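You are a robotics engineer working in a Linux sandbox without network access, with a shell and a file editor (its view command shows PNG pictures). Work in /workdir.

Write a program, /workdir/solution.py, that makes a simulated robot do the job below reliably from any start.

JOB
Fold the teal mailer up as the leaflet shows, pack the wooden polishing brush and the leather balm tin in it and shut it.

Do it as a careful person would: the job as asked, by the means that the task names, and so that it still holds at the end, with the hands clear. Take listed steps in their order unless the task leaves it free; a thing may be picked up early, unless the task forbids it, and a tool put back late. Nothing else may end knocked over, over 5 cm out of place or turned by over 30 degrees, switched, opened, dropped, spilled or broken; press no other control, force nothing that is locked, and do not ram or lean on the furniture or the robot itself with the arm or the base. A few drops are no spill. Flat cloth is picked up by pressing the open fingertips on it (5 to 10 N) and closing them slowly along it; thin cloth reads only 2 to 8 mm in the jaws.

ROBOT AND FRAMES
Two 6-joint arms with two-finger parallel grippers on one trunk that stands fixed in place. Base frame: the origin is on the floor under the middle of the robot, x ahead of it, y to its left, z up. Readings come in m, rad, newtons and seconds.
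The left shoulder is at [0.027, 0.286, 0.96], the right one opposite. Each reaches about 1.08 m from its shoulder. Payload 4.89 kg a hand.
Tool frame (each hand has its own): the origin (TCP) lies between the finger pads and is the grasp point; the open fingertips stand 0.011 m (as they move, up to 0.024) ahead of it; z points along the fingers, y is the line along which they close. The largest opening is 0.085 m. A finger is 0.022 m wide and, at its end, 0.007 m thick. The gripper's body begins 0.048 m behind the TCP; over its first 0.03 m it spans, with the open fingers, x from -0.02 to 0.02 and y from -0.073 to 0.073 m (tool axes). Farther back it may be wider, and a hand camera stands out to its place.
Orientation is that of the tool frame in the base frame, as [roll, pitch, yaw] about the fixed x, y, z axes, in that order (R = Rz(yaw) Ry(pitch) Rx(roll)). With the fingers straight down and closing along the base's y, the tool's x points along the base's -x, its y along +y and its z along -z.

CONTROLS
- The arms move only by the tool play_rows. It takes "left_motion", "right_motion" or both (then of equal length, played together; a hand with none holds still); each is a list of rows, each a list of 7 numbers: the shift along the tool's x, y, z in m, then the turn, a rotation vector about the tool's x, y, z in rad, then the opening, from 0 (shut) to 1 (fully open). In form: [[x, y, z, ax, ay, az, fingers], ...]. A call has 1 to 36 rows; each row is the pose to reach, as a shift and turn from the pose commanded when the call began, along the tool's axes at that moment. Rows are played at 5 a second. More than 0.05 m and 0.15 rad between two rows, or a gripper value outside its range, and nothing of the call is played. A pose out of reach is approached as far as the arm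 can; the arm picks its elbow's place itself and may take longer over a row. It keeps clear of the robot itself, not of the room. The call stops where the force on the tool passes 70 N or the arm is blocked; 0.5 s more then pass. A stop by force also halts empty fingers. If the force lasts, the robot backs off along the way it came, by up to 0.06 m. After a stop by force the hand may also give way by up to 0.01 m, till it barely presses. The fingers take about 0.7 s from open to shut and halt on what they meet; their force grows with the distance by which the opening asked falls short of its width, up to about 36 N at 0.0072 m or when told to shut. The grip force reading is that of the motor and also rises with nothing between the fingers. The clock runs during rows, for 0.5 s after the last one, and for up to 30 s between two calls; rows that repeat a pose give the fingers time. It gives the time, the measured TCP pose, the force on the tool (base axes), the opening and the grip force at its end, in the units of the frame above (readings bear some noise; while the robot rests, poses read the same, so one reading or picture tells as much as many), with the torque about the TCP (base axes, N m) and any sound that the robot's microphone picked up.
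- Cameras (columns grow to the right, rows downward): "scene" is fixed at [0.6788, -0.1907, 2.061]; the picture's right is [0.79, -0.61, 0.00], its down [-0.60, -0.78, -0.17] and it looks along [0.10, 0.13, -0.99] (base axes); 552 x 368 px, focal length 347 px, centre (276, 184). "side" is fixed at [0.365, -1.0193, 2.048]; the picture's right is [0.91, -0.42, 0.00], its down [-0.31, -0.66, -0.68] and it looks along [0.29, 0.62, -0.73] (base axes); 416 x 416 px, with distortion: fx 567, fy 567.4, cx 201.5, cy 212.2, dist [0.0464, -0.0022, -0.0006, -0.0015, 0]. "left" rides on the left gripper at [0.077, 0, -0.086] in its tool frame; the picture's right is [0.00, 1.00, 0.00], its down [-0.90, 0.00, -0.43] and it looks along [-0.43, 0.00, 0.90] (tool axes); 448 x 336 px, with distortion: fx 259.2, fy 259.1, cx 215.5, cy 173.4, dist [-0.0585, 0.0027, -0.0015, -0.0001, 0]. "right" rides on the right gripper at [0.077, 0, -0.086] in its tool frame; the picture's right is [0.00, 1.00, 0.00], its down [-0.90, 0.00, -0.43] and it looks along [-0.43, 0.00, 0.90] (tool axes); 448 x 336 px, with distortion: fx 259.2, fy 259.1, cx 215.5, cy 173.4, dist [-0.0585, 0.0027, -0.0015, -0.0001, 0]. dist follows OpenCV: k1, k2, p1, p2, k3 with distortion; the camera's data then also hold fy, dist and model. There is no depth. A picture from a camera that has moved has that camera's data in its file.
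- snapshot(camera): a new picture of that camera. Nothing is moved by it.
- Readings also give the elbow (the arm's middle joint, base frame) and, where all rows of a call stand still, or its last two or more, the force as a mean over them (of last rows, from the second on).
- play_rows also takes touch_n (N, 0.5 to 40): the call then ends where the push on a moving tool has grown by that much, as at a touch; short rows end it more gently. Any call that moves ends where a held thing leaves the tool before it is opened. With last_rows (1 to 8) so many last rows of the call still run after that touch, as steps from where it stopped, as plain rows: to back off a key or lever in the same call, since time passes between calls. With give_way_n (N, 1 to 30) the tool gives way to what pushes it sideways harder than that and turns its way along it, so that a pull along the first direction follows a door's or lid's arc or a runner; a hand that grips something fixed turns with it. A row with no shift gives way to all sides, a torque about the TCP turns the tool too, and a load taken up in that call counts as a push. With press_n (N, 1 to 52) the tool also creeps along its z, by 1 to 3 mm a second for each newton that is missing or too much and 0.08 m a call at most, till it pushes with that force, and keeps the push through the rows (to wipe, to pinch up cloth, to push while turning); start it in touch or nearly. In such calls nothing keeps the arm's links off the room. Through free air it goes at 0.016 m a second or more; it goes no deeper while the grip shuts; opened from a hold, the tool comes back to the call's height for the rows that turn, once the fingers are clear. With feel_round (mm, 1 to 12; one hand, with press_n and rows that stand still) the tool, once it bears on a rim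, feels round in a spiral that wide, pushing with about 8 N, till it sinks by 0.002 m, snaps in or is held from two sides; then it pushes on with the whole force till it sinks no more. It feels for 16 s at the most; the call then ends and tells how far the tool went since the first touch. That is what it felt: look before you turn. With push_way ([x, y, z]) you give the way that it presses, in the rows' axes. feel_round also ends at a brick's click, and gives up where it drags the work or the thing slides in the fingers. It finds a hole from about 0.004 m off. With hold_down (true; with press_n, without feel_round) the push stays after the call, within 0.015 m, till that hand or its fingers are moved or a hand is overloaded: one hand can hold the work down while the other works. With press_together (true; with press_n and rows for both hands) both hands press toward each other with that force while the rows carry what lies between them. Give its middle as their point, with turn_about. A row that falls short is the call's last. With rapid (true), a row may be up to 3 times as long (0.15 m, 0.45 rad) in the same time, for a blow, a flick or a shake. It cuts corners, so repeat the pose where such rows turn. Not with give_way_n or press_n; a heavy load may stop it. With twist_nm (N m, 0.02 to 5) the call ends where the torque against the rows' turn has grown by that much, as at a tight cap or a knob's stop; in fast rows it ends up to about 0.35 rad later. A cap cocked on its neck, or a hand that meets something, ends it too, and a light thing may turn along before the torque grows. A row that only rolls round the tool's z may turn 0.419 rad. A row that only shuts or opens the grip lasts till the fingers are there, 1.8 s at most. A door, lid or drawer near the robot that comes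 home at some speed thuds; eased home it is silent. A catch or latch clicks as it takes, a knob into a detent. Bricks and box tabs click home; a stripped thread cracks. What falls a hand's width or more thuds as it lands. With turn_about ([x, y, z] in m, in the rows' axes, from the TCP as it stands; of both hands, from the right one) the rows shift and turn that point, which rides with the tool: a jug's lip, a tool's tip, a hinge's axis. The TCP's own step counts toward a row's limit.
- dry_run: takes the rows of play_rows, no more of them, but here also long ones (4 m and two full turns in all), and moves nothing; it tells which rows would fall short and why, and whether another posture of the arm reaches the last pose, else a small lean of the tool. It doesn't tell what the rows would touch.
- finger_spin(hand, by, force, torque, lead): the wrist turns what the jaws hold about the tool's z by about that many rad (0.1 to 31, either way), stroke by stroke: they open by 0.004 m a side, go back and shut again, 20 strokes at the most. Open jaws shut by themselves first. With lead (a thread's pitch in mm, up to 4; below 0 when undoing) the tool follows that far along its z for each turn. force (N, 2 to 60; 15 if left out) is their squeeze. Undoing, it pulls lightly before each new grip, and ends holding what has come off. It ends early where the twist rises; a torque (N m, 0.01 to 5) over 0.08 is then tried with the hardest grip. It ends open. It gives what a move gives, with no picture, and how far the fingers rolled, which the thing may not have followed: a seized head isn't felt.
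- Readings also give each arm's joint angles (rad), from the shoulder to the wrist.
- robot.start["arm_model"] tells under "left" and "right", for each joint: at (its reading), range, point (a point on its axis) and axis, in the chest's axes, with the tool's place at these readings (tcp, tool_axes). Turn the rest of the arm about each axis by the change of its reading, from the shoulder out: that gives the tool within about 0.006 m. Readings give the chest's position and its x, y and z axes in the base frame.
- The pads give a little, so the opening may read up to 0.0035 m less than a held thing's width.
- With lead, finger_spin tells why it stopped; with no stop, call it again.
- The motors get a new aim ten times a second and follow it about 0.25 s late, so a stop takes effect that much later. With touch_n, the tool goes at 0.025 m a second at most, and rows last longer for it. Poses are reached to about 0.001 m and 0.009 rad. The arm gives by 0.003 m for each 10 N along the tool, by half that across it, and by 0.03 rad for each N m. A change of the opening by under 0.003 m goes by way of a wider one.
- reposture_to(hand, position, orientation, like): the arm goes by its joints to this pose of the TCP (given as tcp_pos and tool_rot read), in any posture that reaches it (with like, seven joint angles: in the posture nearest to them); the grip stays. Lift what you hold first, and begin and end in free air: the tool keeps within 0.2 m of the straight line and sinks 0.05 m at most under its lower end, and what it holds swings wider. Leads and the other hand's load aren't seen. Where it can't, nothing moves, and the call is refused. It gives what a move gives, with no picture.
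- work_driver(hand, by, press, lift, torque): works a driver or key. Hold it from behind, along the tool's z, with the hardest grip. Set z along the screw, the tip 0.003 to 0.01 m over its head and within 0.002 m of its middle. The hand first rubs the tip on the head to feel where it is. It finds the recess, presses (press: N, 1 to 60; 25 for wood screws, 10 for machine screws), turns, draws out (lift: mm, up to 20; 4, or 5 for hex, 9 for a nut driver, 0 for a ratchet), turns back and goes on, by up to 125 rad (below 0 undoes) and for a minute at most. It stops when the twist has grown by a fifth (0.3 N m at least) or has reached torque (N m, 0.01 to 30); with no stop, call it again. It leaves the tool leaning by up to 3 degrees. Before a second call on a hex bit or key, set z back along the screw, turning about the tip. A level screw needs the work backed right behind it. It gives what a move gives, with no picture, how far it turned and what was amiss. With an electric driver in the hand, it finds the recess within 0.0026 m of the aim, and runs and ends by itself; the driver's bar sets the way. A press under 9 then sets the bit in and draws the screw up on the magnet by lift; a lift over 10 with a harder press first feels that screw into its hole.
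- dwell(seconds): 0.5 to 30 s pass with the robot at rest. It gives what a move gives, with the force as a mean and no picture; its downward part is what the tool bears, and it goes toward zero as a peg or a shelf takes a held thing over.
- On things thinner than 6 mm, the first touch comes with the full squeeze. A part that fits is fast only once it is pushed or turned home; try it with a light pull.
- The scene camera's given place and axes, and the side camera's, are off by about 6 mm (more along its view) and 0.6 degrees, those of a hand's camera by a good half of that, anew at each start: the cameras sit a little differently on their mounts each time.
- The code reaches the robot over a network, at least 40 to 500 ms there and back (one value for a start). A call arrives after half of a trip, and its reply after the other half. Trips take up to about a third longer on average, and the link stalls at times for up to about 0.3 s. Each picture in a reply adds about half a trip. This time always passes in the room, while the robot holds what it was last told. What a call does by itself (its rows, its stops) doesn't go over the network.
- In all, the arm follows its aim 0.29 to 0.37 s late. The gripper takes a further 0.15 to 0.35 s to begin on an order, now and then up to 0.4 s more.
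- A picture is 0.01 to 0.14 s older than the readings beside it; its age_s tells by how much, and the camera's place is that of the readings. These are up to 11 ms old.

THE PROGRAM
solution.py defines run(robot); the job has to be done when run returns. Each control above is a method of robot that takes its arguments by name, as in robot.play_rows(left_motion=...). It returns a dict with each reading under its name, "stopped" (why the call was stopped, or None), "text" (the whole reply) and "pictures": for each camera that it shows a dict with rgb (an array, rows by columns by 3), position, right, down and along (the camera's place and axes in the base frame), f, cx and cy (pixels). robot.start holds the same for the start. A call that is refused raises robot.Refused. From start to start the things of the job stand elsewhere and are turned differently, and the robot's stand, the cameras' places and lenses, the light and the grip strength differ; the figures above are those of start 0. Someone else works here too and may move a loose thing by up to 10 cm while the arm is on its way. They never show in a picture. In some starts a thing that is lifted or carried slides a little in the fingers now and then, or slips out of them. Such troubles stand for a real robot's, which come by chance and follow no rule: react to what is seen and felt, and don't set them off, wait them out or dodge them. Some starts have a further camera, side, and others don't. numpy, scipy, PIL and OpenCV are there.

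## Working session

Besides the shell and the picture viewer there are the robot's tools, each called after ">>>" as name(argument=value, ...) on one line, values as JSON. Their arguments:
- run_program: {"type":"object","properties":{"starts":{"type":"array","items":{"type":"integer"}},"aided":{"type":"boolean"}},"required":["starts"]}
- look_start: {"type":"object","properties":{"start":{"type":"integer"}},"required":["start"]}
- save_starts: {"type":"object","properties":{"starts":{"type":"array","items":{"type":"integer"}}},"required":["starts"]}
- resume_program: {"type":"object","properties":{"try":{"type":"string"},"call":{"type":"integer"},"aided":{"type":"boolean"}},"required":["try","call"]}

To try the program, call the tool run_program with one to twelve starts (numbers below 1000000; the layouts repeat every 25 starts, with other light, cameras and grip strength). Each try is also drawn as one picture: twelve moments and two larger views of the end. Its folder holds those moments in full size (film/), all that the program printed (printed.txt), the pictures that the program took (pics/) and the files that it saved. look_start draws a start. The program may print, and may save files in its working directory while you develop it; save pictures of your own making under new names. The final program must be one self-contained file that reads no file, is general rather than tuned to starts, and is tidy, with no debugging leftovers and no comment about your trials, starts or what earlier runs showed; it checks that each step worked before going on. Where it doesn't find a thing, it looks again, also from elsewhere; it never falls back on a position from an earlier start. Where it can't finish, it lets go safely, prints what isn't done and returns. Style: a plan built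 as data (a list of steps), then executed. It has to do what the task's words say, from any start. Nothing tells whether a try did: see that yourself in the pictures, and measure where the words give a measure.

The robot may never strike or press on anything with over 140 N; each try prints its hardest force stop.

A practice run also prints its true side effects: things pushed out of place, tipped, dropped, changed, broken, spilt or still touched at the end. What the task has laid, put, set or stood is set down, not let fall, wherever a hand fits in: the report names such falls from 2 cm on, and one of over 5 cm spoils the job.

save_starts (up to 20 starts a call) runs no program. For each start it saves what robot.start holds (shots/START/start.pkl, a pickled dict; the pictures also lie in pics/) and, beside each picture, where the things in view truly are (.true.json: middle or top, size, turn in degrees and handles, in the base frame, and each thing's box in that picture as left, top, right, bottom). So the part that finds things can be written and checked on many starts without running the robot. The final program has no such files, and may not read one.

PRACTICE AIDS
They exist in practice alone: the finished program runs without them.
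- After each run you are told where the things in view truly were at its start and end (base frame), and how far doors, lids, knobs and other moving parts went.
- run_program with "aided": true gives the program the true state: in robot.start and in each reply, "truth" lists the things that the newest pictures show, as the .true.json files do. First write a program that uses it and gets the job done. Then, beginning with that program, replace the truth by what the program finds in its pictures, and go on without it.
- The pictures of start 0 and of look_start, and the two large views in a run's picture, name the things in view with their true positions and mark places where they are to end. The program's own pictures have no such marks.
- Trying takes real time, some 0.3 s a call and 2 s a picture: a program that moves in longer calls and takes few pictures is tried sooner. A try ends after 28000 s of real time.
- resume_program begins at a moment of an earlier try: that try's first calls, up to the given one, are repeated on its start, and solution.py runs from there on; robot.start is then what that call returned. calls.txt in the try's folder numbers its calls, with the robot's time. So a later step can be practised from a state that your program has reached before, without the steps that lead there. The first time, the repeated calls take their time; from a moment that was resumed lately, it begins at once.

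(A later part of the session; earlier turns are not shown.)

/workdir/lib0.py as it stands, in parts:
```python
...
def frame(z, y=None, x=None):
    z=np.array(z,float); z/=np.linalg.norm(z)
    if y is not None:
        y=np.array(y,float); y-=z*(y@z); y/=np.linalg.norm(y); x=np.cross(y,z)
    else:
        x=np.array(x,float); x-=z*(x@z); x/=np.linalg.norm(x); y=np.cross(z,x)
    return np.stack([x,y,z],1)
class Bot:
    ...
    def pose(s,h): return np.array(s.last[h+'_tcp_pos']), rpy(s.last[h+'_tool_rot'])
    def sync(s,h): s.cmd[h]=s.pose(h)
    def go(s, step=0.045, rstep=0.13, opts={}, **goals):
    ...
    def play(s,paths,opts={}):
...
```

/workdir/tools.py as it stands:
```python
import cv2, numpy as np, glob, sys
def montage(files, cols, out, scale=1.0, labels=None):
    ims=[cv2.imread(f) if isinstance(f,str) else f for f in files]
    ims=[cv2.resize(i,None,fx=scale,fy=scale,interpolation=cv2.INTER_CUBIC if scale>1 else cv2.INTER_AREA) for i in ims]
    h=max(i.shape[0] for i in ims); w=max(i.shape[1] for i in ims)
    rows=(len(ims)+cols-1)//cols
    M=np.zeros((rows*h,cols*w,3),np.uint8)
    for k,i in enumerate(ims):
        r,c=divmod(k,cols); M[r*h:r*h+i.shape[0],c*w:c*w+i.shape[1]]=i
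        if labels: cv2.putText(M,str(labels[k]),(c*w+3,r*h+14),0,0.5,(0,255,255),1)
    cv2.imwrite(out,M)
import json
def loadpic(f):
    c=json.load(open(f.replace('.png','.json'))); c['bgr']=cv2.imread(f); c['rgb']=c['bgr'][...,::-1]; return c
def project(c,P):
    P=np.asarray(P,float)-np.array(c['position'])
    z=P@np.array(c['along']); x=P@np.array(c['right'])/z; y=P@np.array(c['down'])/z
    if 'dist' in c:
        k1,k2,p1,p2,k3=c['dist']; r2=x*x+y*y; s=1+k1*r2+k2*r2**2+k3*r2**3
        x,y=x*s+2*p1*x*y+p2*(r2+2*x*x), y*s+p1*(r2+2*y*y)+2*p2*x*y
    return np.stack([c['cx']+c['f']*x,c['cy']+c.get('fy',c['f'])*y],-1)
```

View /workdir/v/m.png

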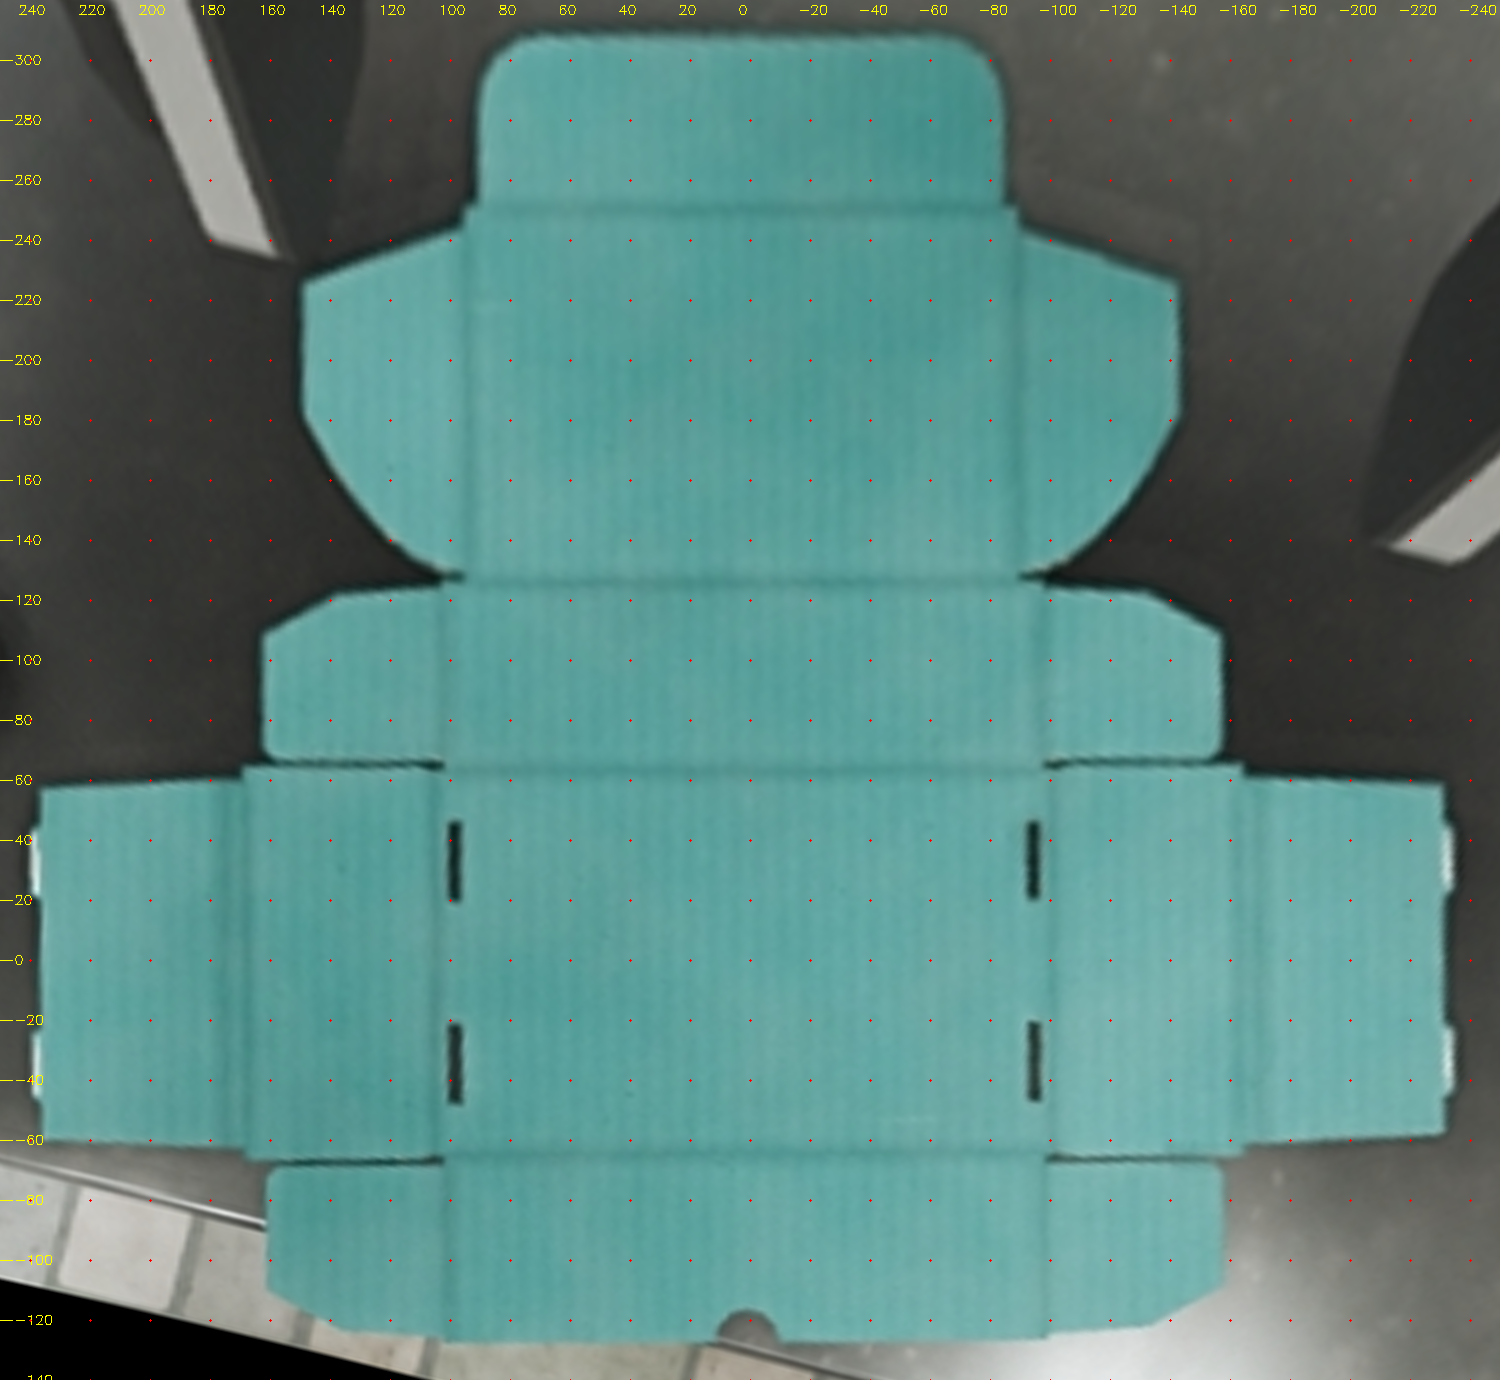

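```bash
cd /workdir; cat >> lib0.py <<'E'
SH={'front wall':'F','back wall':'B','lid':'Lid','tuck flap':'T','left front ear':'lfe','right front ear':'rfe','left back ear':'lbe','right back ear':'rbe','left outer wall':'lo','right outer wall':'ro','left wall top':'lt','right wall top':'rt','left inner wall':'li','right inner wall':'ri','left lid wing':'lw','right lid wing':'rw'}
def truth(r): return {t['name']:t for t in r.get('truth',[])}
def show(tag,r):
    T=truth(r); m=T.get('teal mailer',{})
    print(f"{tag} t={r['t']:.0f}", m.get('centre'),m.get('yaw'),m.get('tilt'),' '.join(f"{s}={T['teal mailer '+n]['now']:.0f}" for n,s in SH.items() if 'teal mailer '+n in T and abs(T['teal mailer '+n]['now'])>0.5),'FL',r['left_contact_force'],'FR',r['right_contact_force'])
class Box:
    def __init__(s,r):
        T=truth(r); m=T['teal mailer']; s.set(m['centre'],np.radians(m['yaw']+90))
    def set(s,c,a):
        s.o=np.array([c[0],c[1],0.82]); s.R=Rot.from_euler('z',a).as_matrix()
    def p(s,u,v,w): return s.o+s.R@np.array([u,v,w])/1000
    def inv(s,p): return (np.array(p)-s.o)@s.R*1000
    def tool(s,tip,z,y,g=0,ext=0.024):
        R=s.R@frame(z,y=y); return (s.p(*tip)-R[:,2]*ext,R,g)
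E
cat > exp1.py <<'E'
def run(robot):
    b=Bot(robot); X=Box(robot.start)
    D=np.radians
    zr=[0,np.sin(D(30)),-np.cos(D(30))]
    dn=[0,0,-1]
    r=b.go(right=X.tool((45,-80,100),zr,[-1,0,0]),left=X.tool((-150,60,100),dn,[0,1,0]))
    print(r['right_joint angles'],r['left_joint angles'])
    r=b.go(right=X.tool((45,-80,30),zr,[-1,0,0]))
    r=b.go(right=X.tool((45,-80,-10),zr,[-1,0,0]),step=0.003,opts=dict(touch_n=5)); print(r['text'])
    print(X.inv(b.pose('right')[0]))
    r=b.play({'right':[(*b.cmd['right'],0)]*4},dict(press_n=15,hold_down=True)); print(r['text'])
    show('hold',robot.snapshot(camera='side'))
    for top in (30,60,90,120,150):
        r=b.go(left=X.tool((-150,60,-8),dn,[0,1,0]))
        # tip's forward lower edge follows an arc round the crease
        P=[]
        for a in np.linspace(0,top,int(top/10)+1):
            a=D(a); rad=50
            t=min(a,D(90))
            if a<D(90):
                # the wall's free edge rides on the finger's face
                P.append(X.tool((-63.5-63*np.cos(a)-11+1,60,63*np.sin(a)-12),dn,[0,1,0]))
            else:
                P.append(X.tool((-63.5-50*np.cos(a)-11-1.5,60,50*np.sin(a)+2),dn,[0,1,0]))
        b.go(left=P[0]); r=b.play({'left':P}); show(f'at {top}',r)
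        show(f'at {top}',robot.snapshot(camera='side'))
        r=b.go(left=(P[-1][0]+[0,0,0.03],P[-1][1],0))
        r=b.go(left=X.tool((-150,60,70),dn,[0,1,0])); show('released',r)
        r=robot.dwell(seconds=5); show('later',r)
E
cat lib0.py exp1.py > solution.py
```

```text
(no output)
```

>>> run_program(starts=[23], aided=true)

```text
start 23: the program crashed; ended at 9 s after 5 calls; force stops 0; side effects: care box is still touched; picture: runs/005_start23/film.png
truly, at the start (base frame, m): teal mailer middle [0.689, -0.041, 0.821], turned -88.0 degrees; wooden polishing brush middle [0.834, -0.378, 0.834], turned -97.0 degrees; teal mailer inside top [0.693, -0.041, 0.823], turned -88.0 degrees; leather balm tin middle [0.765, 0.296, 0.832], turned -82.0 degrees; teal mailer left front ear middle [0.589, 0.083, 0.821], turned to 0.0 degrees (shut 90.0, open 0.0); teal mailer left inner wall middle [0.68, 0.163, 0.821], turned to 0.0 degrees (shut 90.0, open 0.0); teal mailer left wall top middle [0.682, 0.128, 0.821], turned to 0.0 degrees (shut 90.0, open 0.0); teal mailer left outer wall middle [0.683, 0.094, 0.821], turned to 0.0 degrees (shut 90.0, open 0.0); teal mailer right front ear middle [0.6, -0.174, 0.821], turned to 0.0 degrees (shut 90.0, open 0.0); teal mailer front wall middle [0.594, -0.045, 0.821], turned to 0.0 degrees (shut 90.0, open 0.0); teal mailer left back ear middle [0.778, 0.091, 0.821], turned to 0.0 degrees (shut 90.0, open 0.0); teal mailer right inner wall middle [0.697, -0.245, 0.821], turned to 0.0 degrees (shut 90.0, open 0.0); teal mailer right wall top middle [0.696, -0.211, 0.821], turned to 0.0 degrees (shut 90.0, open 0.0); teal mailer right outer wall middle [0.694, -0.176, 0.821], turned to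 0.0 degrees (shut 90.0, open 0.0); teal mailer back wall middle [0.784, -0.037, 0.821], turned to -0.0 degrees (shut 90.0, open 0.0); teal mailer left lid wing middle [0.874, 0.082, 0.821], turned to 0.0 degrees (shut 90.0, open 0.0)
truly, at the end (base frame, m): teal mailer middle [0.69, -0.04, 0.821], turned -88.0 degrees; wooden polishing brush middle [0.834, -0.378, 0.834], turned -97.0 degrees; teal mailer inside top [0.694, -0.04, 0.823], turned -88.0 degrees; leather balm tin middle [0.765, 0.296, 0.832], turned -82.0 degrees; teal mailer right back ear middle [0.789, -0.164, 0.822], turned to 0.0 degrees (shut 90.0, open 0.0); teal mailer right outer wall middle [0.695, -0.175, 0.821], turned to 0.0 degrees (shut 90.0, open 0.0); teal mailer right wall top middle [0.697, -0.21, 0.822], turned to -0.0 degrees (shut 90.0, open 0.0); teal mailer back wall middle [0.785, -0.036, 0.821], turned to 0.0 degrees (shut 90.0, open 0.0); teal mailer right inner wall middle [0.698, -0.244, 0.822], turned to -0.0 degrees (shut 90.0, open 0.0); teal mailer right front ear middle [0.601, -0.172, 0.822], turned to 0.0 degrees (shut 90.0, open 0.0); teal mailer front wall middle [0.594, -0.044, 0.822], turned to -0.0 degrees (shut 90.0, open 0.0); teal mailer right lid wing middle [0.885, -0.147, 0.822], turned to 0.0 degrees (shut 90.0, open 0.0); teal mailer left front ear middle [0.59, 0.085, 0.822], turned to -0.0 degrees (shut 90.0, open 0.0); teal mailer lid middle [0.879, -0.032, 0.822], turned to -0.0 degrees (shut 90.0, open 0.0); lace drawer middle [0.76, -0.217, 0.686], slid to 0.0 (shut 0.0, open 0.36); teal mailer left outer wall middle [0.684, 0.095, 0.822], turned to 0.0 degrees (shut 90.0, open 0.0)
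truly, parts that move: teal mailer left front ear turns from 90 (shut) to 0 (open) degrees: 0 at the start, 0 to 0 on the way, -0 at the end; teal mailer left inner wall turns from 90 (shut) to 0 (open) degrees: 0 at the start, 0 to 0 on the way, 0 at the end; teal mailer left wall top turns from 90 (shut) to 0 (open) degrees: 0 at the start, 0 to 0 on the way, 0 at the end; teal mailer left outer wall turns from 90 (shut) to 0 (open) degrees: 0 at the start, 0 to 0 on the way, 0 at the end; teal mailer right front ear turns from 90 (shut) to 0 (open) degrees: 0 at the start, 0 to 0 on the way, 0 at the end; teal mailer front wall turns from 90 (shut) to 0 (open) degrees: 0 at the start, 0 to 0 on the way, -0 at the end; teal mailer left back ear turns from 90 (shut) to 0 (open) degrees: 0 at the start, 0 to 0 on the way, 0 at the end; teal mailer right inner wall turns from 90 (shut) to 0 (open) degrees: 0 at the start, 0 to 0 on the way, -0 at the end

left_wrist_torque: [0.02, -0.01, 0.03]
left_width: 0.0
left_grasp_force: 30.5
left_joint angles: [0.49, 0.38, 0.0, 1.637, 2.019, 1.574, 0.527]
left_elbow: [0.1965, 0.3393, 1.3542]
right_tcp_pos: [0.7384, -0.1313, 0.849]
right_tool_rot: [-3.14, 0.527, -1.536]
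right_contact_force: [-0.1, 0.4, 0.7]
right_wrist_torque: [0.03, 0.01, -0.02]
right_width: 0.0
right_grasp_force: 28.3
right_joint angles: [0.049, 0.695, 0.0, 1.503, 2.204, 1.044, -1.555]
right_elbow: [0.3323, -0.3981, 1.2889]
right joints allow a turn about the tool's z of: [4.538, -1.396]
chest position: [0.0002, 0.0001, 0.9602]
chest axes: [[1.0, 0.0, 0.0], [0.0, 1.0, 0.0], [0.0, 0.0, 1.0]]
stopped in row 10 (right hand): the force on the tool changed by as much as was asked; the commanded pose now lies on the row's line, as far along as the tool got
[ 46.2184823  -91.96902682  29.        ]
t: 8.9
left_tcp_pos: [0.5367, 0.0144, 0.9437]
left_tool_rot: [3.14, 0.004, -3.105]
left_contact_force: [-0.3, 0.2, -0.2]
left_mean force: [-0.13, -0.01, -0.01]
left_wrist_torque: [0.01, -0.01, 0.0]
left_width: 0.0
left_grasp_force: 30.0
left_joint angles: [0.49, 0.38, 0.0, 1.637, 2.019, 1.574, 0.527]
left_elbow: [0.1965, 0.3393, 1.3542]
right_tcp_pos: [0.7388, -0.1296, 0.8487]
right_tool_rot: [-3.136, 0.523, -1.534]
right_contact_force: [-2.2, -4.9, 12.6]
right_mean force: [-2.0, -4.1, 11.28]
right_still pressing with: 15
right_wrist_torque: [-0.12, 0.09, 0.01]
right_width: 0.0
right_grasp_force: 27.7
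right_joint angles: [0.051, 0.696, 0.0, 1.501, 2.211, 1.047, -1.55]
right_elbow: [0.3299, -0.4028, 1.2871]
right joints allow a turn about the tool's z of: [4.538, -1.396]
chest position: [-0.0001, -0.0, 0.9602]
chest axes: [[1.0, 0.0, 0.0004], [0.0, 1.0, 0.0001], [-0.0004, -0.0001, 1.0]]
Traceback (most recent call last):
  File "solution.py", line 70, in run
    show('hold',robot.snapshot(camera='side'))
    ~~~~^^^^^^^^^^^^^^^^^^^^^^^^^^^^^^^^^^^^^^
  File "solution.py", line 49, in show
    print(f"{tag} t={r['t']:.0f}", m.get('centre'),m.get('yaw'),m.get('tilt'),' '.join(f"{s}={T['teal mailer '+n]['now']:.0f}" for n,s in SH.items() if 'teal mailer '+n in T and abs(T['teal mailer '+n]['now'])>0.5),'FL',r['left_contact_force'],'FR',r['right_contact_force'])
                     ~^^^^^
KeyError: 't'
```

```bash
cd /workdir; cat runs/005*/printed.txt | grep -v -e elbow -e chest -e 'joint' -e torque
```

```text
[0.047, 0.581, 0.0, 1.428, 2.018, 1.045, -1.55] [0.49, 0.38, 0.0, 1.635, 2.018, 1.574, 0.527]
STOP stopped in row 10 (right hand): the force on the tool changed by as much as was asked; the commanded pose now lies on the row's line, as far along as the tool got
t: 7.2
left_tcp_pos: [0.537, 0.0144, 0.9435]
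left_tool_rot: [3.14, 0.004, -3.105]
left_contact_force: [0.0, -0.2, 0.0]
left_width: 0.0
left_grasp_force: 30.5
right_tcp_pos: [0.7384, -0.1313, 0.849]
right_tool_rot: [-3.14, 0.527, -1.536]
right_contact_force: [-0.1, 0.4, 0.7]
right_width: 0.0
right_grasp_force: 28.3
stopped in row 10 (right hand): the force on the tool changed by as much as was asked; the commanded pose now lies on the row's line, as far along as the tool got
[ 46.2184823  -91.96902682  29.        ]
t: 8.9
left_tcp_pos: [0.5367, 0.0144, 0.9437]
left_tool_rot: [3.14, 0.004, -3.105]
left_contact_force: [-0.3, 0.2, -0.2]
left_mean force: [-0.13, -0.01, -0.01]
left_width: 0.0
left_grasp_force: 30.0
right_tcp_pos: [0.7388, -0.1296, 0.8487]
right_tool_rot: [-3.136, 0.523, -1.534]
right_contact_force: [-2.2, -4.9, 12.6]
right_mean force: [-2.0, -4.1, 11.28]
right_still pressing with: 15
right_width: 0.0
right_grasp_force: 27.7
Traceback (most recent call last):
  File "solution.py", line 70, in run
    show('hold',robot.snapshot(camera='side'))
    ~~~~^^^^^^^^^^^^^^^^^^^^^^^^^^^^^^^^^^^^^^
  File "solution.py", line 49, in show
    print(f"{tag} t={r['t']:.0f}", m.get('centre'),m.get('yaw'),m.get('tilt'),' '.join(f"{s}={T['teal mailer '+n]['now']:.0f}" for n,s in SH.items() if 'teal mailer '+n in T and abs(T['teal mailer '+n]['now'])>0.5),'FL',r['left_contact_force'],'FR',r['right_contact_force'])
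                     ~^^^^^
KeyError: 't'
```

```bash
cd /workdir; sed -i "s/t={r\['t'\]:.0f}/t={r.get('t',0):.0f}/; s/r\['left_contact_force'\],'FR',r\['right_contact_force'\]/r.get('left_mean force',r.get('left_contact_force')),'FR',r.get('right_mean force',r.get('right_contact_force'))/" lib0.py; sed -i "s/; print(r\['text'\])//" exp1.py; cat lib0.py exp1.py > solution.py
```

```text
(no output)
```

>>> run_program(starts=[23], aided=true)

```text
start 23: the program ran to its end; ended at 75 s after 40 calls; force stops 0; side effects: care box is still touched; picture: runs/006_start23/film.png
truly, at the start (base frame, m): teal mailer middle [0.689, -0.041, 0.821], turned -88.0 degrees; wooden polishing brush middle [0.834, -0.378, 0.834], turned -97.0 degrees; teal mailer inside top [0.693, -0.041, 0.823], turned -88.0 degrees; leather balm tin middle [0.765, 0.296, 0.832], turned -82.0 degrees; teal mailer left front ear middle [0.589, 0.083, 0.821], turned to 0.0 degrees (shut 90.0, open 0.0); teal mailer left inner wall middle [0.68, 0.163, 0.821], turned to 0.0 degrees (shut 90.0, open 0.0); teal mailer left wall top middle [0.682, 0.128, 0.821], turned to 0.0 degrees (shut 90.0, open 0.0); teal mailer left outer wall middle [0.683, 0.094, 0.821], turned to 0.0 degrees (shut 90.0, open 0.0); teal mailer right front ear middle [0.6, -0.174, 0.821], turned to 0.0 degrees (shut 90.0, open 0.0); teal mailer front wall middle [0.594, -0.045, 0.821], turned to 0.0 degrees (shut 90.0, open 0.0); teal mailer left back ear middle [0.778, 0.091, 0.821], turned to 0.0 degrees (shut 90.0, open 0.0); teal mailer right inner wall middle [0.697, -0.245, 0.821], turned to 0.0 degrees (shut 90.0, open 0.0); teal mailer right wall top middle [0.696, -0.211, 0.821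], turned to 0.0 degrees (shut 90.0, open 0.0); teal mailer right outer wall middle [0.694, -0.176, 0.821], turned to 0.0 degrees (shut 90.0, open 0.0); teal mailer back wall middle [0.784, -0.037, 0.821], turned to -0.0 degrees (shut 90.0, open 0.0); teal mailer left lid wing middle [0.874, 0.082, 0.821], turned to 0.0 degrees (shut 90.0, open 0.0)
truly, at the end (base frame, m): teal mailer middle [0.692, -0.038, 0.821], turned -89.0 degrees; wooden polishing brush middle [0.834, -0.378, 0.834], turned -97.0 degrees; teal mailer inside top [0.696, -0.038, 0.823], turned -89.0 degrees; leather balm tin middle [0.765, 0.296, 0.832], turned -82.0 degrees; teal mailer right back ear middle [0.789, -0.164, 0.822], turned to 0.0 degrees (shut 90.0, open 0.0); teal mailer right outer wall middle [0.695, -0.173, 0.822], turned to 0.0 degrees (shut 90.0, open 0.0); teal mailer right wall top middle [0.696, -0.208, 0.822], turned to -0.0 degrees (shut 90.0, open 0.0); teal mailer back wall middle [0.788, -0.036, 0.821], turned to 0.0 degrees (shut 90.0, open 0.0); teal mailer front wall middle [0.597, -0.04, 0.822], turned to 1.2 degrees (shut 90.0, open 0.0); teal mailer right inner wall middle [0.697, -0.242, 0.822], turned to -0.0 degrees (shut 90.0, open 0.0); teal mailer left front ear middle [0.595, 0.089, 0.822], turned to -0.0 degrees (shut 90.0, open 0.0); teal mailer right front ear middle [0.601, -0.168, 0.822], turned to 0.0 degrees (shut 90.0, open 0.0); teal mailer right lid wing middle [0.886, -0.149, 0.822], turned to 0.0 degrees (shut 90.0, open 0.0); teal mailer lid middle [0.882, -0.034, 0.822], turned to -0.0 degrees (shut 90.0, open 0.0); lace drawer middle [0.76, -0.217, 0.686], slid to 0.0 (shut 0.0, open 0.36); teal mailer left outer wall middle [0.69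, 0.097, 0.822], turned to -0.0 degrees (shut 90.0, open 0.0)
truly, parts that move: teal mailer left front ear turns from 90 (shut) to 0 (open) degrees: 0 at the start, 0 to 0 on the way, -0 at the end; teal mailer left inner wall turns from 90 (shut) to 0 (open) degrees: 0 at the start, 0 to 0 on the way, -0 at the end; teal mailer left wall top turns from 90 (shut) to 0 (open) degrees: 0 at the start, 0 to 0 on the way, -0 at the end; teal mailer left outer wall turns from 90 (shut) to 0 (open) degrees: 0 at the start, 0 to 0 on the way, -0 at the end; teal mailer right front ear turns from 90 (shut) to 0 (open) degrees: 0 at the start, 0 to 0 on the way, 0 at the end; teal mailer front wall turns from 90 (shut) to 0 (open) degrees: 0 at the start, 0 to 1.3 on the way, 1.2 at the end; teal mailer left back ear turns from 90 (shut) to 0 (open) degrees: 0 at the start, 0 to 0 on the way, -0 at the end; teal mailer right inner wall turns from 90 (shut) to 0 (open) degrees: 0 at the start, 0 to 0 on the way, -0 at the end
[0.047, 0.581, 0.0, 1.428, 2.018, 1.045, -1.55] [0.49, 0.38, 0.0, 1.635, 2.018, 1.574, 0.527]
STOP stopped in row 10 (right hand): the force on the tool changed by as much as was asked; the commanded pose now lies on the row's line, as far along as the tool got
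[ 46.22197225 -91.86908773  29.        ]
hold t=0 [0.69, -0.04, 0.821] -88.0 0  FL None FR None
at 30 t=13 [0.692, -0.038, 0.821] -89.0 0 F=1 FL [-0.5, 0.3, 0.2] FR [-1.9, -3.5, 13.9]
at 30 t=0 [0.692, -0.038, 0.821] -89.0 0 F=1 FL None FR None
released t=15 [0.692, -0.038, 0.821] -89.0 0 F=1 FL [-0.2, 0.1, 0.1] FR [-2.7, -5.2, 16.0]
later t=21 [0.692, -0.038, 0.821] -89.0 0 F=1 FL [0.08, -0.02, -0.08] FR [-0.18, -2.6, 14.32]
at 60 t=26 [0.692, -0.038, 0.821] -89.0 0 F=1 FL [0.7, -0.2, -0.4] FR [-0.7, -2.5, 16.6]
at 60 t=0 [0.692, -0.038, 0.821] -89.0 0 F=1 FL None FR None
released t=28 [0.692, -0.038, 0.821] -89.0 0 F=1 FL [-0.6, 0.0, 0.1] FR [0.5, -2.5, 15.7]
later t=34 [0.692, -0.038, 0.821] -89.0 0 F=1 FL [-0.03, 0.01, -0.09] FR [-0.6, -2.47, 16.2]
at 90 t=39 [0.692, -0.038, 0.821] -89.0 0 F=1 FL [-0.5, 0.0, 0.2] FR [-0.6, -2.3, 16.2]
at 90 t=0 [0.692, -0.038, 0.821] -89.0 0 F=1 FL None FR None
released t=41 [0.692, -0.038, 0.821] -89.0 0 F=1 FL [0.0, 0.4, 0.2] FR [0.3, -2.5, 15.5]
later t=47 [0.692, -0.038, 0.821] -89.0 0 F=1 FL [0.04, 0.07, -0.08] FR [-0.26, -2.28, 16.06]
at 120 t=53 [0.692, -0.038, 0.821] -89.0 0 F=1 FL [0.6, 0.0, -0.4] FR [-0.5, -2.0, 15.4]
at 120 t=0 [0.692, -0.038, 0.821] -89.0 0 F=1 FL None FR None
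released t=55 [0.692, -0.038, 0.821] -89.0 0 F=1 FL [-0.7, 0.3, -0.4] FR [-1.2, -3.3, 16.2]
later t=61 [0.692, -0.038, 0.821] -89.0 0 F=1 FL [0.03, -0.15, -0.02] FR [-0.51, -2.54, 16.18]
at 150 t=67 [0.692, -0.038, 0.821] -89.0 0 F=1 FL [0.1, 0.3, 0.3] FR [-0.3, -1.9, 15.9]
at 150 t=0 [0.692, -0.038, 0.821] -89.0 0 F=1 FL None FR None
released t=70 [0.692, -0.038, 0.821] -89.0 0 F=1 FL [0.3, 1.0, 0.4] FR [0.2, -2.8, 16.2]
later t=75 [0.692, -0.038, 0.821] -89.0 0 F=1 FL [0.06, -0.02, -0.02] FR [-0.45, -2.2, 16.22]
```

```bash
cd /workdir; python3 -c "
from tools import *
print(cv2.imread('runs/006_start23/film.png').shape, cv2.imread(glob.glob('runs/006_start23/film/*')[0]).shape)"; ls -la --time-style=full-iso runs/006_start23/ runs/006_start23/pics | cut -c30-
```

```text
(1000, 1280, 3) (400, 640, 3)


096 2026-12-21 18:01:49.674402573 +0000 .
096 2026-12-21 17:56:07.702389264 +0000 ..
760 1970-01-01 00:00:00.000000000 +0000 calls.txt
096 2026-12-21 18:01:49.662402572 +0000 film
369 1970-01-01 00:00:00.000000000 +0000 film.png
096 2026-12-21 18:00:28.847508469 +0000 pics
028 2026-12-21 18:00:53.274400378 +0000 printed.txt
682 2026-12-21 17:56:07.707690334 +0000 solution.py



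96 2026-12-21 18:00:28.847508469 +0000 .
96 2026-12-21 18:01:49.674402573 +0000 ..
75 1970-01-01 00:00:00.000000000 +0000 000_left.json
36 1970-01-01 00:00:00.000000000 +0000 000_left.png
76 1970-01-01 00:00:00.000000000 +0000 000_right.json
83 1970-01-01 00:00:00.000000000 +0000 000_right.png
99 1970-01-01 00:00:00.000000000 +0000 000_scene.json
32 1970-01-01 00:00:00.000000000 +0000 000_scene.png
77 1970-01-01 00:00:00.000000000 +0000 000_side.json
52 1970-01-01 00:00:00.000000000 +0000 000_side.png
77 1970-01-01 00:00:00.000000000 +0000 006_side.json
11 1970-01-01 00:00:00.000000000 +0000 006_side.png
77 1970-01-01 00:00:00.000000000 +0000 011_side.json
19 1970-01-01 00:00:00.000000000 +0000 011_side.png
77 1970-01-01 00:00:00.000000000 +0000 019_side.json
73 1970-01-01 00:00:00.000000000 +0000 019_side.png
77 1970-01-01 00:00:00.000000000 +0000 029_side.json
25 1970-01-01 00:00:00.000000000 +0000 029_side.png
77 1970-01-01 00:00:00.000000000 +0000 038_side.json
86 1970-01-01 00:00:00.000000000 +0000 038_side.png
77 1970-01-01 00:00:00.000000000 +0000 047_side.json
42 1970-01-01 00:00:00.000000000 +0000 047_side.png
```

View /workdir/runs/006_start23/film.png

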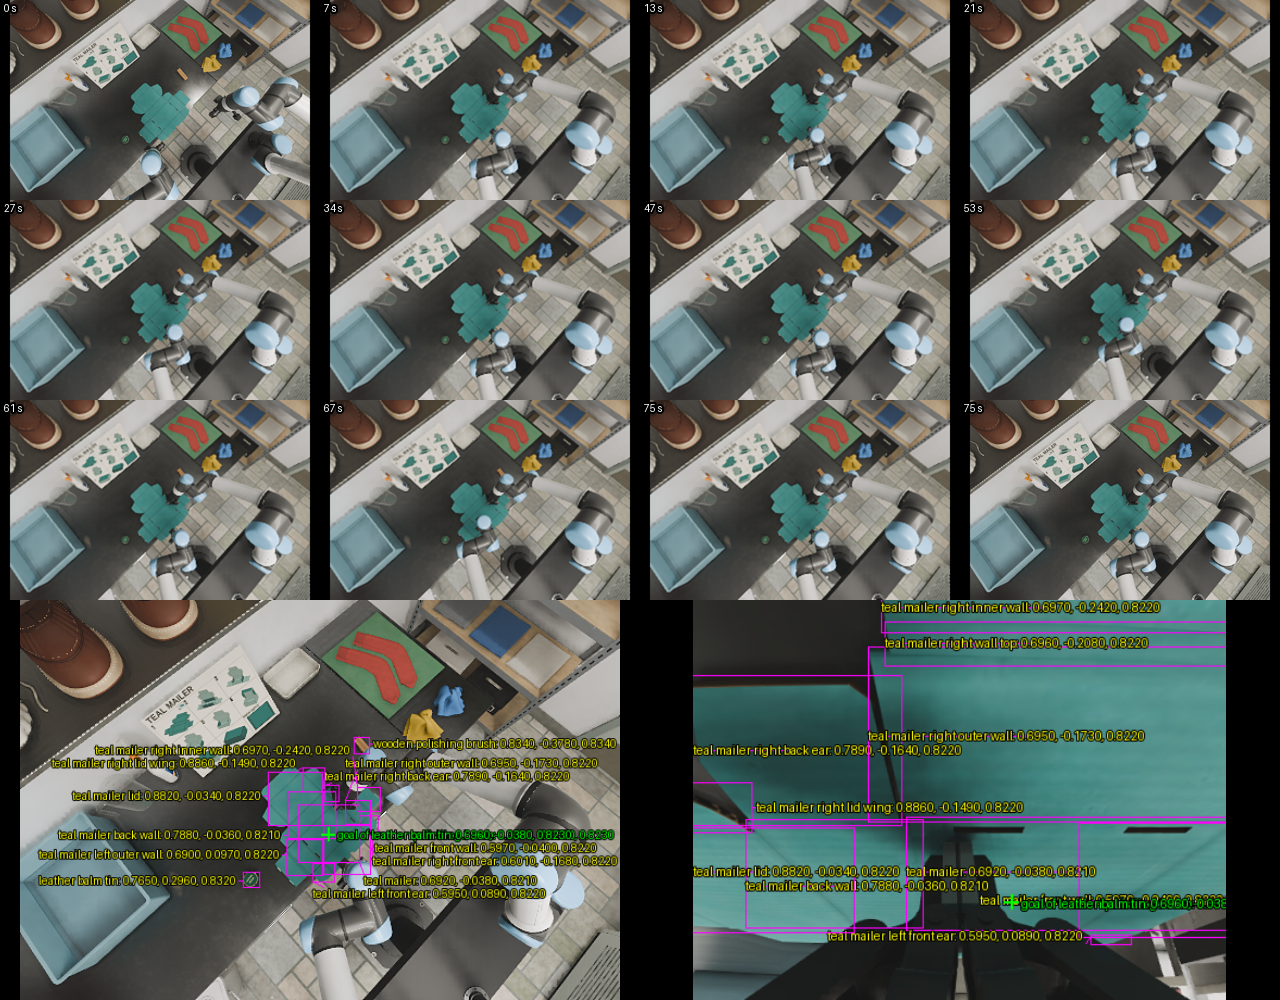

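```bash
cd /workdir; cat > exp1.py <<'E'
def run(robot):
    b=Bot(robot); X=Box(robot.start)
    D=np.radians
    zr=[0,np.sin(D(30)),-np.cos(D(30))]
    dn=[0,0,-1]
    zl=np.array([np.sin(D(35)),0,-np.cos(D(35))]); up=np.array([np.cos(D(35)),0,np.sin(D(35))])
    def W(a,back=0):
        f=D(max(a,55)); a=D(a)
        c=np.array([-63.5-63*np.cos(a)-1.5*np.sin(a)+10*np.cos(f)-back,70,1.5+63*np.sin(a)-1.5*np.cos(a)-10*np.sin(f)])
        return X.tool(c-11*up,zl,[0,1,0])
    r=b.go(right=X.tool((45,-80,60),zr,[-1,0,0]),left=X.tool((-170,70,60),zl,[0,1,0]))
    r=b.go(right=X.tool((45,-80,14),zr,[-1,0,0]),left=W(0,15))
    r=b.play({'right':[(*b.cmd['right'],0)]*6},dict(press_n=25,hold_down=True)); print(X.inv(b.pose('right')[0]))
    robot.snapshot(camera='scene')
    def sweep(a0,a1):
        P=[W(a) for a in np.linspace(a0,a1,int(abs(a1-a0)/12)+2)]+[W(a1)]*4
        r=b.play({'left':P}); show(f'to {a1}',r); print('   tq',r['left_wrist_torque'])
    a0=0
    for a in (10,25,50,30,90,70,50,30,120,90,70,50,160,120,90,70,50):
        sweep(a0,a); a0=a
    show('later',robot.dwell(seconds=3))
    r=b.go(left=X.tool((-130,120,110),zl,[0,1,0]))
    X=Box(r)
    r=b.go(left=X.tool((0,250,50),dn,[0,1,0]))
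    r=b.go(left=X.tool((0,250,8),dn,[0,1,0]))
    r=b.go(left=X.tool((0,250,-5),dn,[0,1,0]),step=0.002,opts=dict(touch_n=3)); z=X.inv(b.pose('left')[0])[2]; print('touch',z)
    p=X.p(0,243,z+0.7); r=b.go(left=(p,b.cmd['left'][1],0))
    r=b.play({'left':[(*b.cmd['left'],0)]*6},dict(press_n=4,push_way=[0,-1,0])); show('press',r); print(X.inv(b.pose('left')[0])); b.sync('left')
    robot.snapshot(camera='left'); robot.snapshot(camera='scene')
    for k in range(3):
        p,R=b.cmd['left']
        r=b.play({'left':[(p+[0,0,0.002*i],R,0) for i in range(1,6)]},dict(press_n=4,push_way=[0,-1,0])); show('lift',r); print(X.inv(b.pose('left')[0])); b.sync('left')
E
cat lib0.py exp1.py > solution.py
```

```text
(no output)
```

>>> run_program(starts=[23], aided=true)

```text
start 23: the program ran to its end; ended at 70 s after 33 calls; force stops 0; side effects: care box is still touched; picture: runs/007_start23/film.png
truly, at the start (base frame, m): teal mailer middle [0.689, -0.041, 0.821], turned -88.0 degrees; wooden polishing brush middle [0.834, -0.378, 0.834], turned -97.0 degrees; teal mailer inside top [0.693, -0.041, 0.823], turned -88.0 degrees; leather balm tin middle [0.765, 0.296, 0.832], turned -82.0 degrees; teal mailer left front ear middle [0.589, 0.083, 0.821], turned to 0.0 degrees (shut 90.0, open 0.0); teal mailer left inner wall middle [0.68, 0.163, 0.821], turned to 0.0 degrees (shut 90.0, open 0.0); teal mailer left wall top middle [0.682, 0.128, 0.821], turned to 0.0 degrees (shut 90.0, open 0.0); teal mailer left outer wall middle [0.683, 0.094, 0.821], turned to 0.0 degrees (shut 90.0, open 0.0); teal mailer right front ear middle [0.6, -0.174, 0.821], turned to 0.0 degrees (shut 90.0, open 0.0); teal mailer front wall middle [0.594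, -0.045, 0.821], turned to 0.0 degrees (shut 90.0, open 0.0); teal mailer left back ear middle [0.778, 0.091, 0.821], turned to 0.0 degrees (shut 90.0, open 0.0); teal mailer right inner wall middle [0.697, -0.245, 0.821], turned to 0.0 degrees (shut 90.0, open 0.0); teal mailer right wall top middle [0.696, -0.211, 0.821], turned to 0.0 degrees (shut 90.0, open 0.0); teal mailer right outer wall middle [0.694, -0.176, 0.821], turned to 0.0 degrees (shut 90.0, open 0.0); teal mailer back wall middle [0.784, -0.037, 0.821], turned to -0.0 degrees (shut 90.0, open 0.0); teal mailer left lid wing middle [0.874, 0.082, 0.821], turned to 0.0 degrees (shut 90.0, open 0.0)
truly, at the end (base frame, m): teal mailer middle [0.695, -0.034, 0.821], turned -90.0 degrees; wooden polishing brush middle [0.834, -0.378, 0.834], turned -97.0 degrees; teal mailer inside top [0.699, -0.034, 0.823], turned -90.0 degrees; leather balm tin middle [0.765, 0.296, 0.832], turned -82.0 degrees; teal mailer left inner wall middle [0.695, 0.17, 0.822], turned to 0.7 degrees (shut 90.0, open 0.0); teal mailer right back ear middle [0.789, -0.162, 0.822], turned to 0.1 degrees (shut 90.0, open 0.0); teal mailer right outer wall middle [0.695, -0.169, 0.822], turned to 0.3 degrees (shut 90.0, open 0.0); teal mailer left wall top middle [0.695, 0.136, 0.822], turned to 0.6 degrees (shut 90.0, open 0.0); teal mailer right wall top middle [0.695, -0.204, 0.822], turned to -0.0 degrees (shut 90.0, open 0.0); teal mailer back wall middle [0.79, -0.034, 0.821], turned to 0.0 degrees (shut 90.0, open 0.0); teal mailer left outer wall middle [0.695, 0.101, 0.822], turned to -0.0 degrees (shut 90.0, open 0.0); teal mailer right inner wall middle [0.695, -0.238, 0.822], turned to -0.0 degrees (shut 90.0,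 open 0.0); teal mailer right front ear middle [0.601, -0.162, 0.822], turned to 0.0 degrees (shut 90.0, open 0.0); teal mailer right lid wing middle [0.886, -0.149, 0.822], turned to 0.0 degrees (shut 90.0, open 0.0); teal mailer left back ear middle [0.789, 0.095, 0.822], turned to -0.0 degrees (shut 90.0, open 0.0); teal mailer left front ear middle [0.6, 0.095, 0.822], turned to -0.0 degrees (shut 90.0, open 0.0)
truly, parts that move: teal mailer left front ear turns from 90 (shut) to 0 (open) degrees: 0 at the start, 0 to 0 on the way, -0 at the end; teal mailer left inner wall turns from 90 (shut) to 0 (open) degrees: 0 at the start, 0 to 3.1 on the way, 0.7 at the end; teal mailer left wall top turns from 90 (shut) to 0 (open) degrees: 0 at the start, 0 to 3.5 on the way, 0.6 at the end; teal mailer left outer wall turns from 90 (shut) to 0 (open) degrees: 0 at the start, 0 to 5.5 on the way, -0 at the end; teal mailer right front ear turns from 90 (shut) to 0 (open) degrees: 0 at the start, 0 to 0 on the way, 0 at the end; teal mailer front wall turns from 90 (shut) to 0 (open) degrees: 0 at the start, 0 to 4.8 on the way, -0 at the end; teal mailer left back ear turns from 90 (shut) to 0 (open) degrees: 0 at the start, 0 to 0 on the way, -0 at the end; teal mailer right inner wall turns from 90 (shut) to 0 (open) degrees: 0 at the start, 0 to 0 on the way, -0 at the end
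.1, -0.23, 0.14] FR [-1.43, -5.46, 24.08]
   tq [-0.01, -0.02, 0.02]
to 30 t=16 [0.695, -0.035, 0.821] -90.0 0  FL [0.11, -0.04, 0.0] FR [-1.52, -5.33, 24.04]
   tq [0.03, -0.01, 0.0]
to 90 t=19 [0.695, -0.035, 0.821] -90.0 0  FL [0.16, -0.15, -0.01] FR [-1.36, -5.12, 24.37]
   tq [0.05, -0.01, 0.01]
to 70 t=21 [0.695, -0.034, 0.821] -90.0 0  FL [-0.22, -0.13, -0.09] FR [-1.17, -4.83, 24.19]
   tq [-0.02, -0.01, -0.01]
to 50 t=24 [0.695, -0.034, 0.821] -90.0 0  FL [-0.13, 0.32, -0.09] FR [-0.41, -4.9, 24.01]
   tq [-0.01, 0.01, -0.02]
to 30 t=26 [0.695, -0.034, 0.821] -90.0 0  FL [-0.21, 0.1, -0.01] FR [-0.49, -4.86, 25.48]
   tq [-0.04, -0.02, 0.03]
to 120 t=29 [0.695, -0.034, 0.821] -90.0 0  FL [0.17, -0.18, -0.23] FR [-0.64, -5.13, 26.12]
   tq [0.05, 0.0, -0.05]
to 90 t=32 [0.695, -0.034, 0.821] -90.0 0  FL [-0.04, -0.04, -0.04] FR [-0.35, -4.85, 25.91]
   tq [0.02, -0.01, 0.0]
to 70 t=34 [0.695, -0.034, 0.821] -90.0 0  FL [0.2, -0.07, 0.0] FR [-0.76, -4.69, 26.02]
   tq [0.02, -0.04, 0.01]
to 50 t=36 [0.695, -0.034, 0.821] -90.0 0  FL [-0.21, -0.05, -0.05] FR [-0.44, -4.56, 26.16]
   tq [0.0, 0.02, -0.03]
to 160 t=40 [0.695, -0.034, 0.821] -90.0 0  FL [0.19, 0.02, -0.07] FR [-0.37, -4.84, 26.25]
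   tq [-0.02, 0.01, 0.0]
to 120 t=42 [0.695, -0.034, 0.821] -90.0 0  FL [-0.22, 0.06, 0.03] FR [-0.54, -4.86, 26.04]
   tq [-0.02, 0.01, 0.02]
to 90 t=45 [0.695, -0.034, 0.821] -90.0 0  FL [-0.1, 0.0, 0.05] FR [-0.35, -5.03, 25.93]
   tq [0.0, -0.03, 0.01]
to 70 t=47 [0.695, -0.034, 0.821] -90.0 0  FL [-0.17, 0.03, 0.25] FR [-0.1, -4.93, 26.12]
   tq [0.04, -0.04, -0.01]
to 50 t=50 [0.695, -0.034, 0.821] -90.0 0  FL [-0.16, -0.05, -0.01] FR [-0.33, -4.54, 25.92]
   tq [0.0, -0.04, -0.03]
later t=53 [0.695, -0.034, 0.821] -90.0 0  FL [-0.06, 0.07, 0.08] FR [-0.3, -4.53, 26.0]
STOP stopped in row 7 (left hand): the force on the tool changed by as much as was asked; the commanded pose now lies on the row's line, as far along as the tool got
touch 24.3000000000001
press t=64 [0.695, -0.034, 0.821] -90.0 0  FL [0.22, 2.62, 0.16] FR [-0.14, -4.18, 26.02]
[2.000e-01 2.398e+02 2.480e+01]
lift t=66 [0.695, -0.034, 0.821] -90.0 0 lo=3 lt=2 li=2 FL [-1.9, 1.7, -0.7] FR [0.3, -4.7, 25.8]
[1.000e-01 2.395e+02 3.460e+01]
lift t=68 [0.695, -0.034, 0.821] -90.0 0 lo=6 lt=4 li=3 FL [-0.5, 2.6, 0.1] FR [0.3, -3.1, 26.1]
[-1.000e-01  2.381e+02  4.480e+01]
lift t=70 [0.695, -0.034, 0.821] -90.0 0 lt=1 li=1 FL [0.5, -0.1, -1.2] FR [0.1, -4.2, 25.5]
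[2.000e-01 2.359e+02 5.470e+01]
```

```bash
cd /workdir; head -12 runs/007*/printed.txt; python3 -c "
from tools import *
f=sorted(glob.glob('runs/007*/pics/*.png'))[4:]; print(f)
montage([cv2.imread(f[0])[100:368,150:500],f[1]],2,'v/m.png',1.6)"
```

```text
[ 46.55922791 -85.07672006  28.7       ]
to 10 t=9 [0.692, -0.037, 0.822] -89.0 0 F=5 FL [-1.35, 0.71, -0.99] FR [-2.68, -6.93, 23.39]
   tq [0.04, 0.02, -0.01]
to 25 t=11 [0.695, -0.035, 0.821] -90.0 0  FL [-0.31, 0.32, -0.56] FR [-1.37, -5.56, 24.04]
   tq [-0.01, 0.02, 0.05]
to 50 t=14 [0.695, -0.035, 0.821] -90.0 0  FL [-0.1, -0.23, 0.14] FR [-1.43, -5.46, 24.08]
   tq [-0.01, -0.02, 0.02]
to 30 t=16 [0.695, -0.035, 0.821] -90.0 0  FL [0.11, -0.04, 0.0] FR [-1.52, -5.33, 24.04]
   tq [0.03, -0.01, 0.0]
to 90 t=19 [0.695, -0.035, 0.821] -90.0 0  FL [0.16, -0.15, -0.01] FR [-1.36, -5.12, 24.37]
   tq [0.05, -0.01, 0.01]
to 70 t=21 [0.695, -0.034, 0.821] -90.0 0  FL [-0.22, -0.13, -0.09] FR [-1.17, -4.83, 24.19]
['runs/007_start23/pics/005_scene.png', 'runs/007_start23/pics/039_left.png', 'runs/007_start23/pics/040_scene.png']
```

View /workdir/v/m.png

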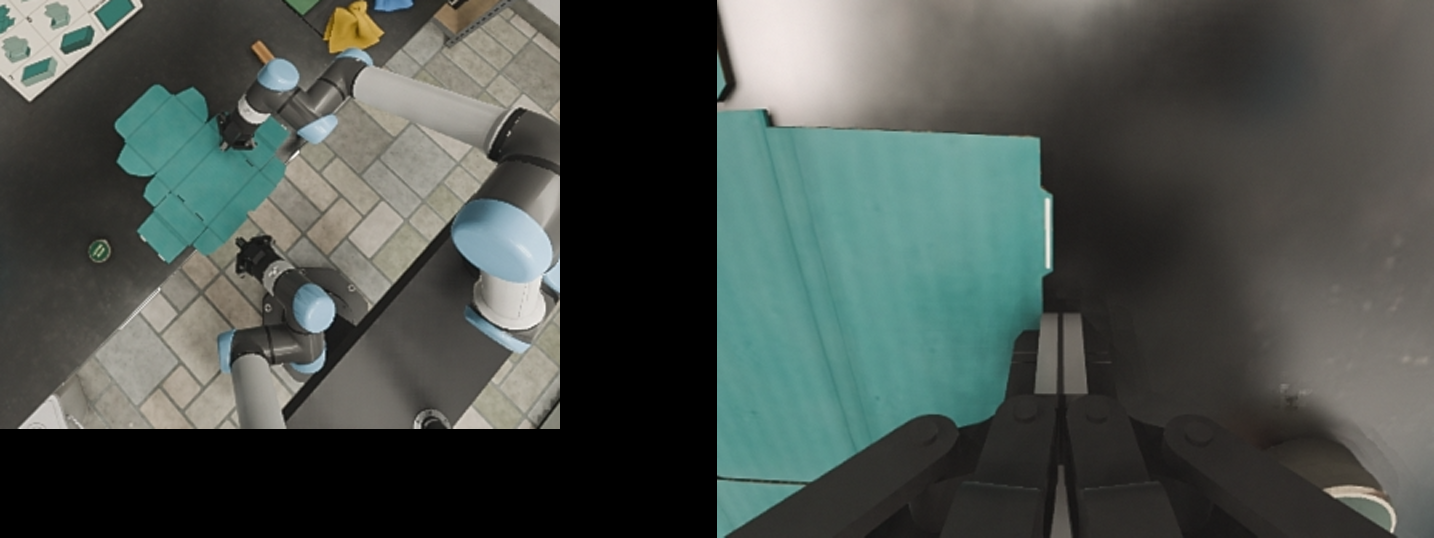

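```bash
cd /workdir; cat > exp1.py <<'E'
def run(robot):
    b=Bot(robot); X=Box(robot.start)
    D=np.radians
    dn=[0,0,-1]
    zl=np.array([np.sin(D(45)),0,-np.cos(D(45))]); up=np.array([np.cos(D(45)),0,np.sin(D(45))])
    def W(a,back=0):
        f=D(max(a,45)); a=D(a)
        c=np.array([-63.5-63*np.cos(a)-1.5*np.sin(a)+18*np.cos(f)-back,60,1.5+63*np.sin(a)-1.5*np.cos(a)-18*np.sin(f)])
        return X.tool(c-11*up,zl,[0,1,0])
    r=b.go(right=X.tool((45,-45,50),dn,[0,1,0],1,0.011),left=X.tool((-170,60,40),zl,[0,1,0]))
    r=b.go(right=X.tool((45,-45,4),dn,[0,1,0],1,0.011),left=W(0,10))
    r=b.play({'right':[(*b.cmd['right'],1)]*4},dict(press_n=35,hold_down=True)); print(X.inv(b.pose('right')[0]))
    robot.snapshot(camera='scene')
    def sweep(a0,a1):
        P=[W(a) for a in np.linspace(a0,a1,int(abs(a1-a0)/15)+2)[1:]]+[W(a1)]*3
        r=b.play({'left':P}); show(f'to {a1}',r); print('   tq',r['left_wrist_torque'])
    a0=0
    for a in (8,20,50,10,90,70,30,120,95,50,150,60):
        sweep(a0,a); a0=a
    show('later',robot.dwell(seconds=3))
    X=Box(r)
    r=b.go(left=X.tool((-100,180,120),dn,[0,1,0]))
    r=b.go(left=X.tool((0,245,20),dn,[0,1,0]))
    r=b.go(left=X.tool((0,245,1),dn,[0,1,0]),step=0.01)
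    r=b.go(left=X.tool((0,238.5,1),dn,[0,1,0]),step=0.003); show('push',r)
    r=b.go(left=X.tool((0,238,5),dn,[0,1,0]),step=0.002); show('push',r)
    r=b.go(left=X.tool((0,235,10),dn,[0,1,0]),step=0.002); show('push',r)
    r=b.go(left=X.tool((0,220,25),dn,[0,1,0]),step=0.005); show('push',r)
    robot.snapshot(camera='side')
    r=b.go(left=X.tool((0,170,55),dn,[0,1,0]),step=0.015); show('push',r)
    r=b.go(left=X.tool((0,250,55),dn,[0,1,0]),step=0.03); show('rel',r)
E
cat lib0.py exp1.py > solution.py
```

```text
(no output)
```

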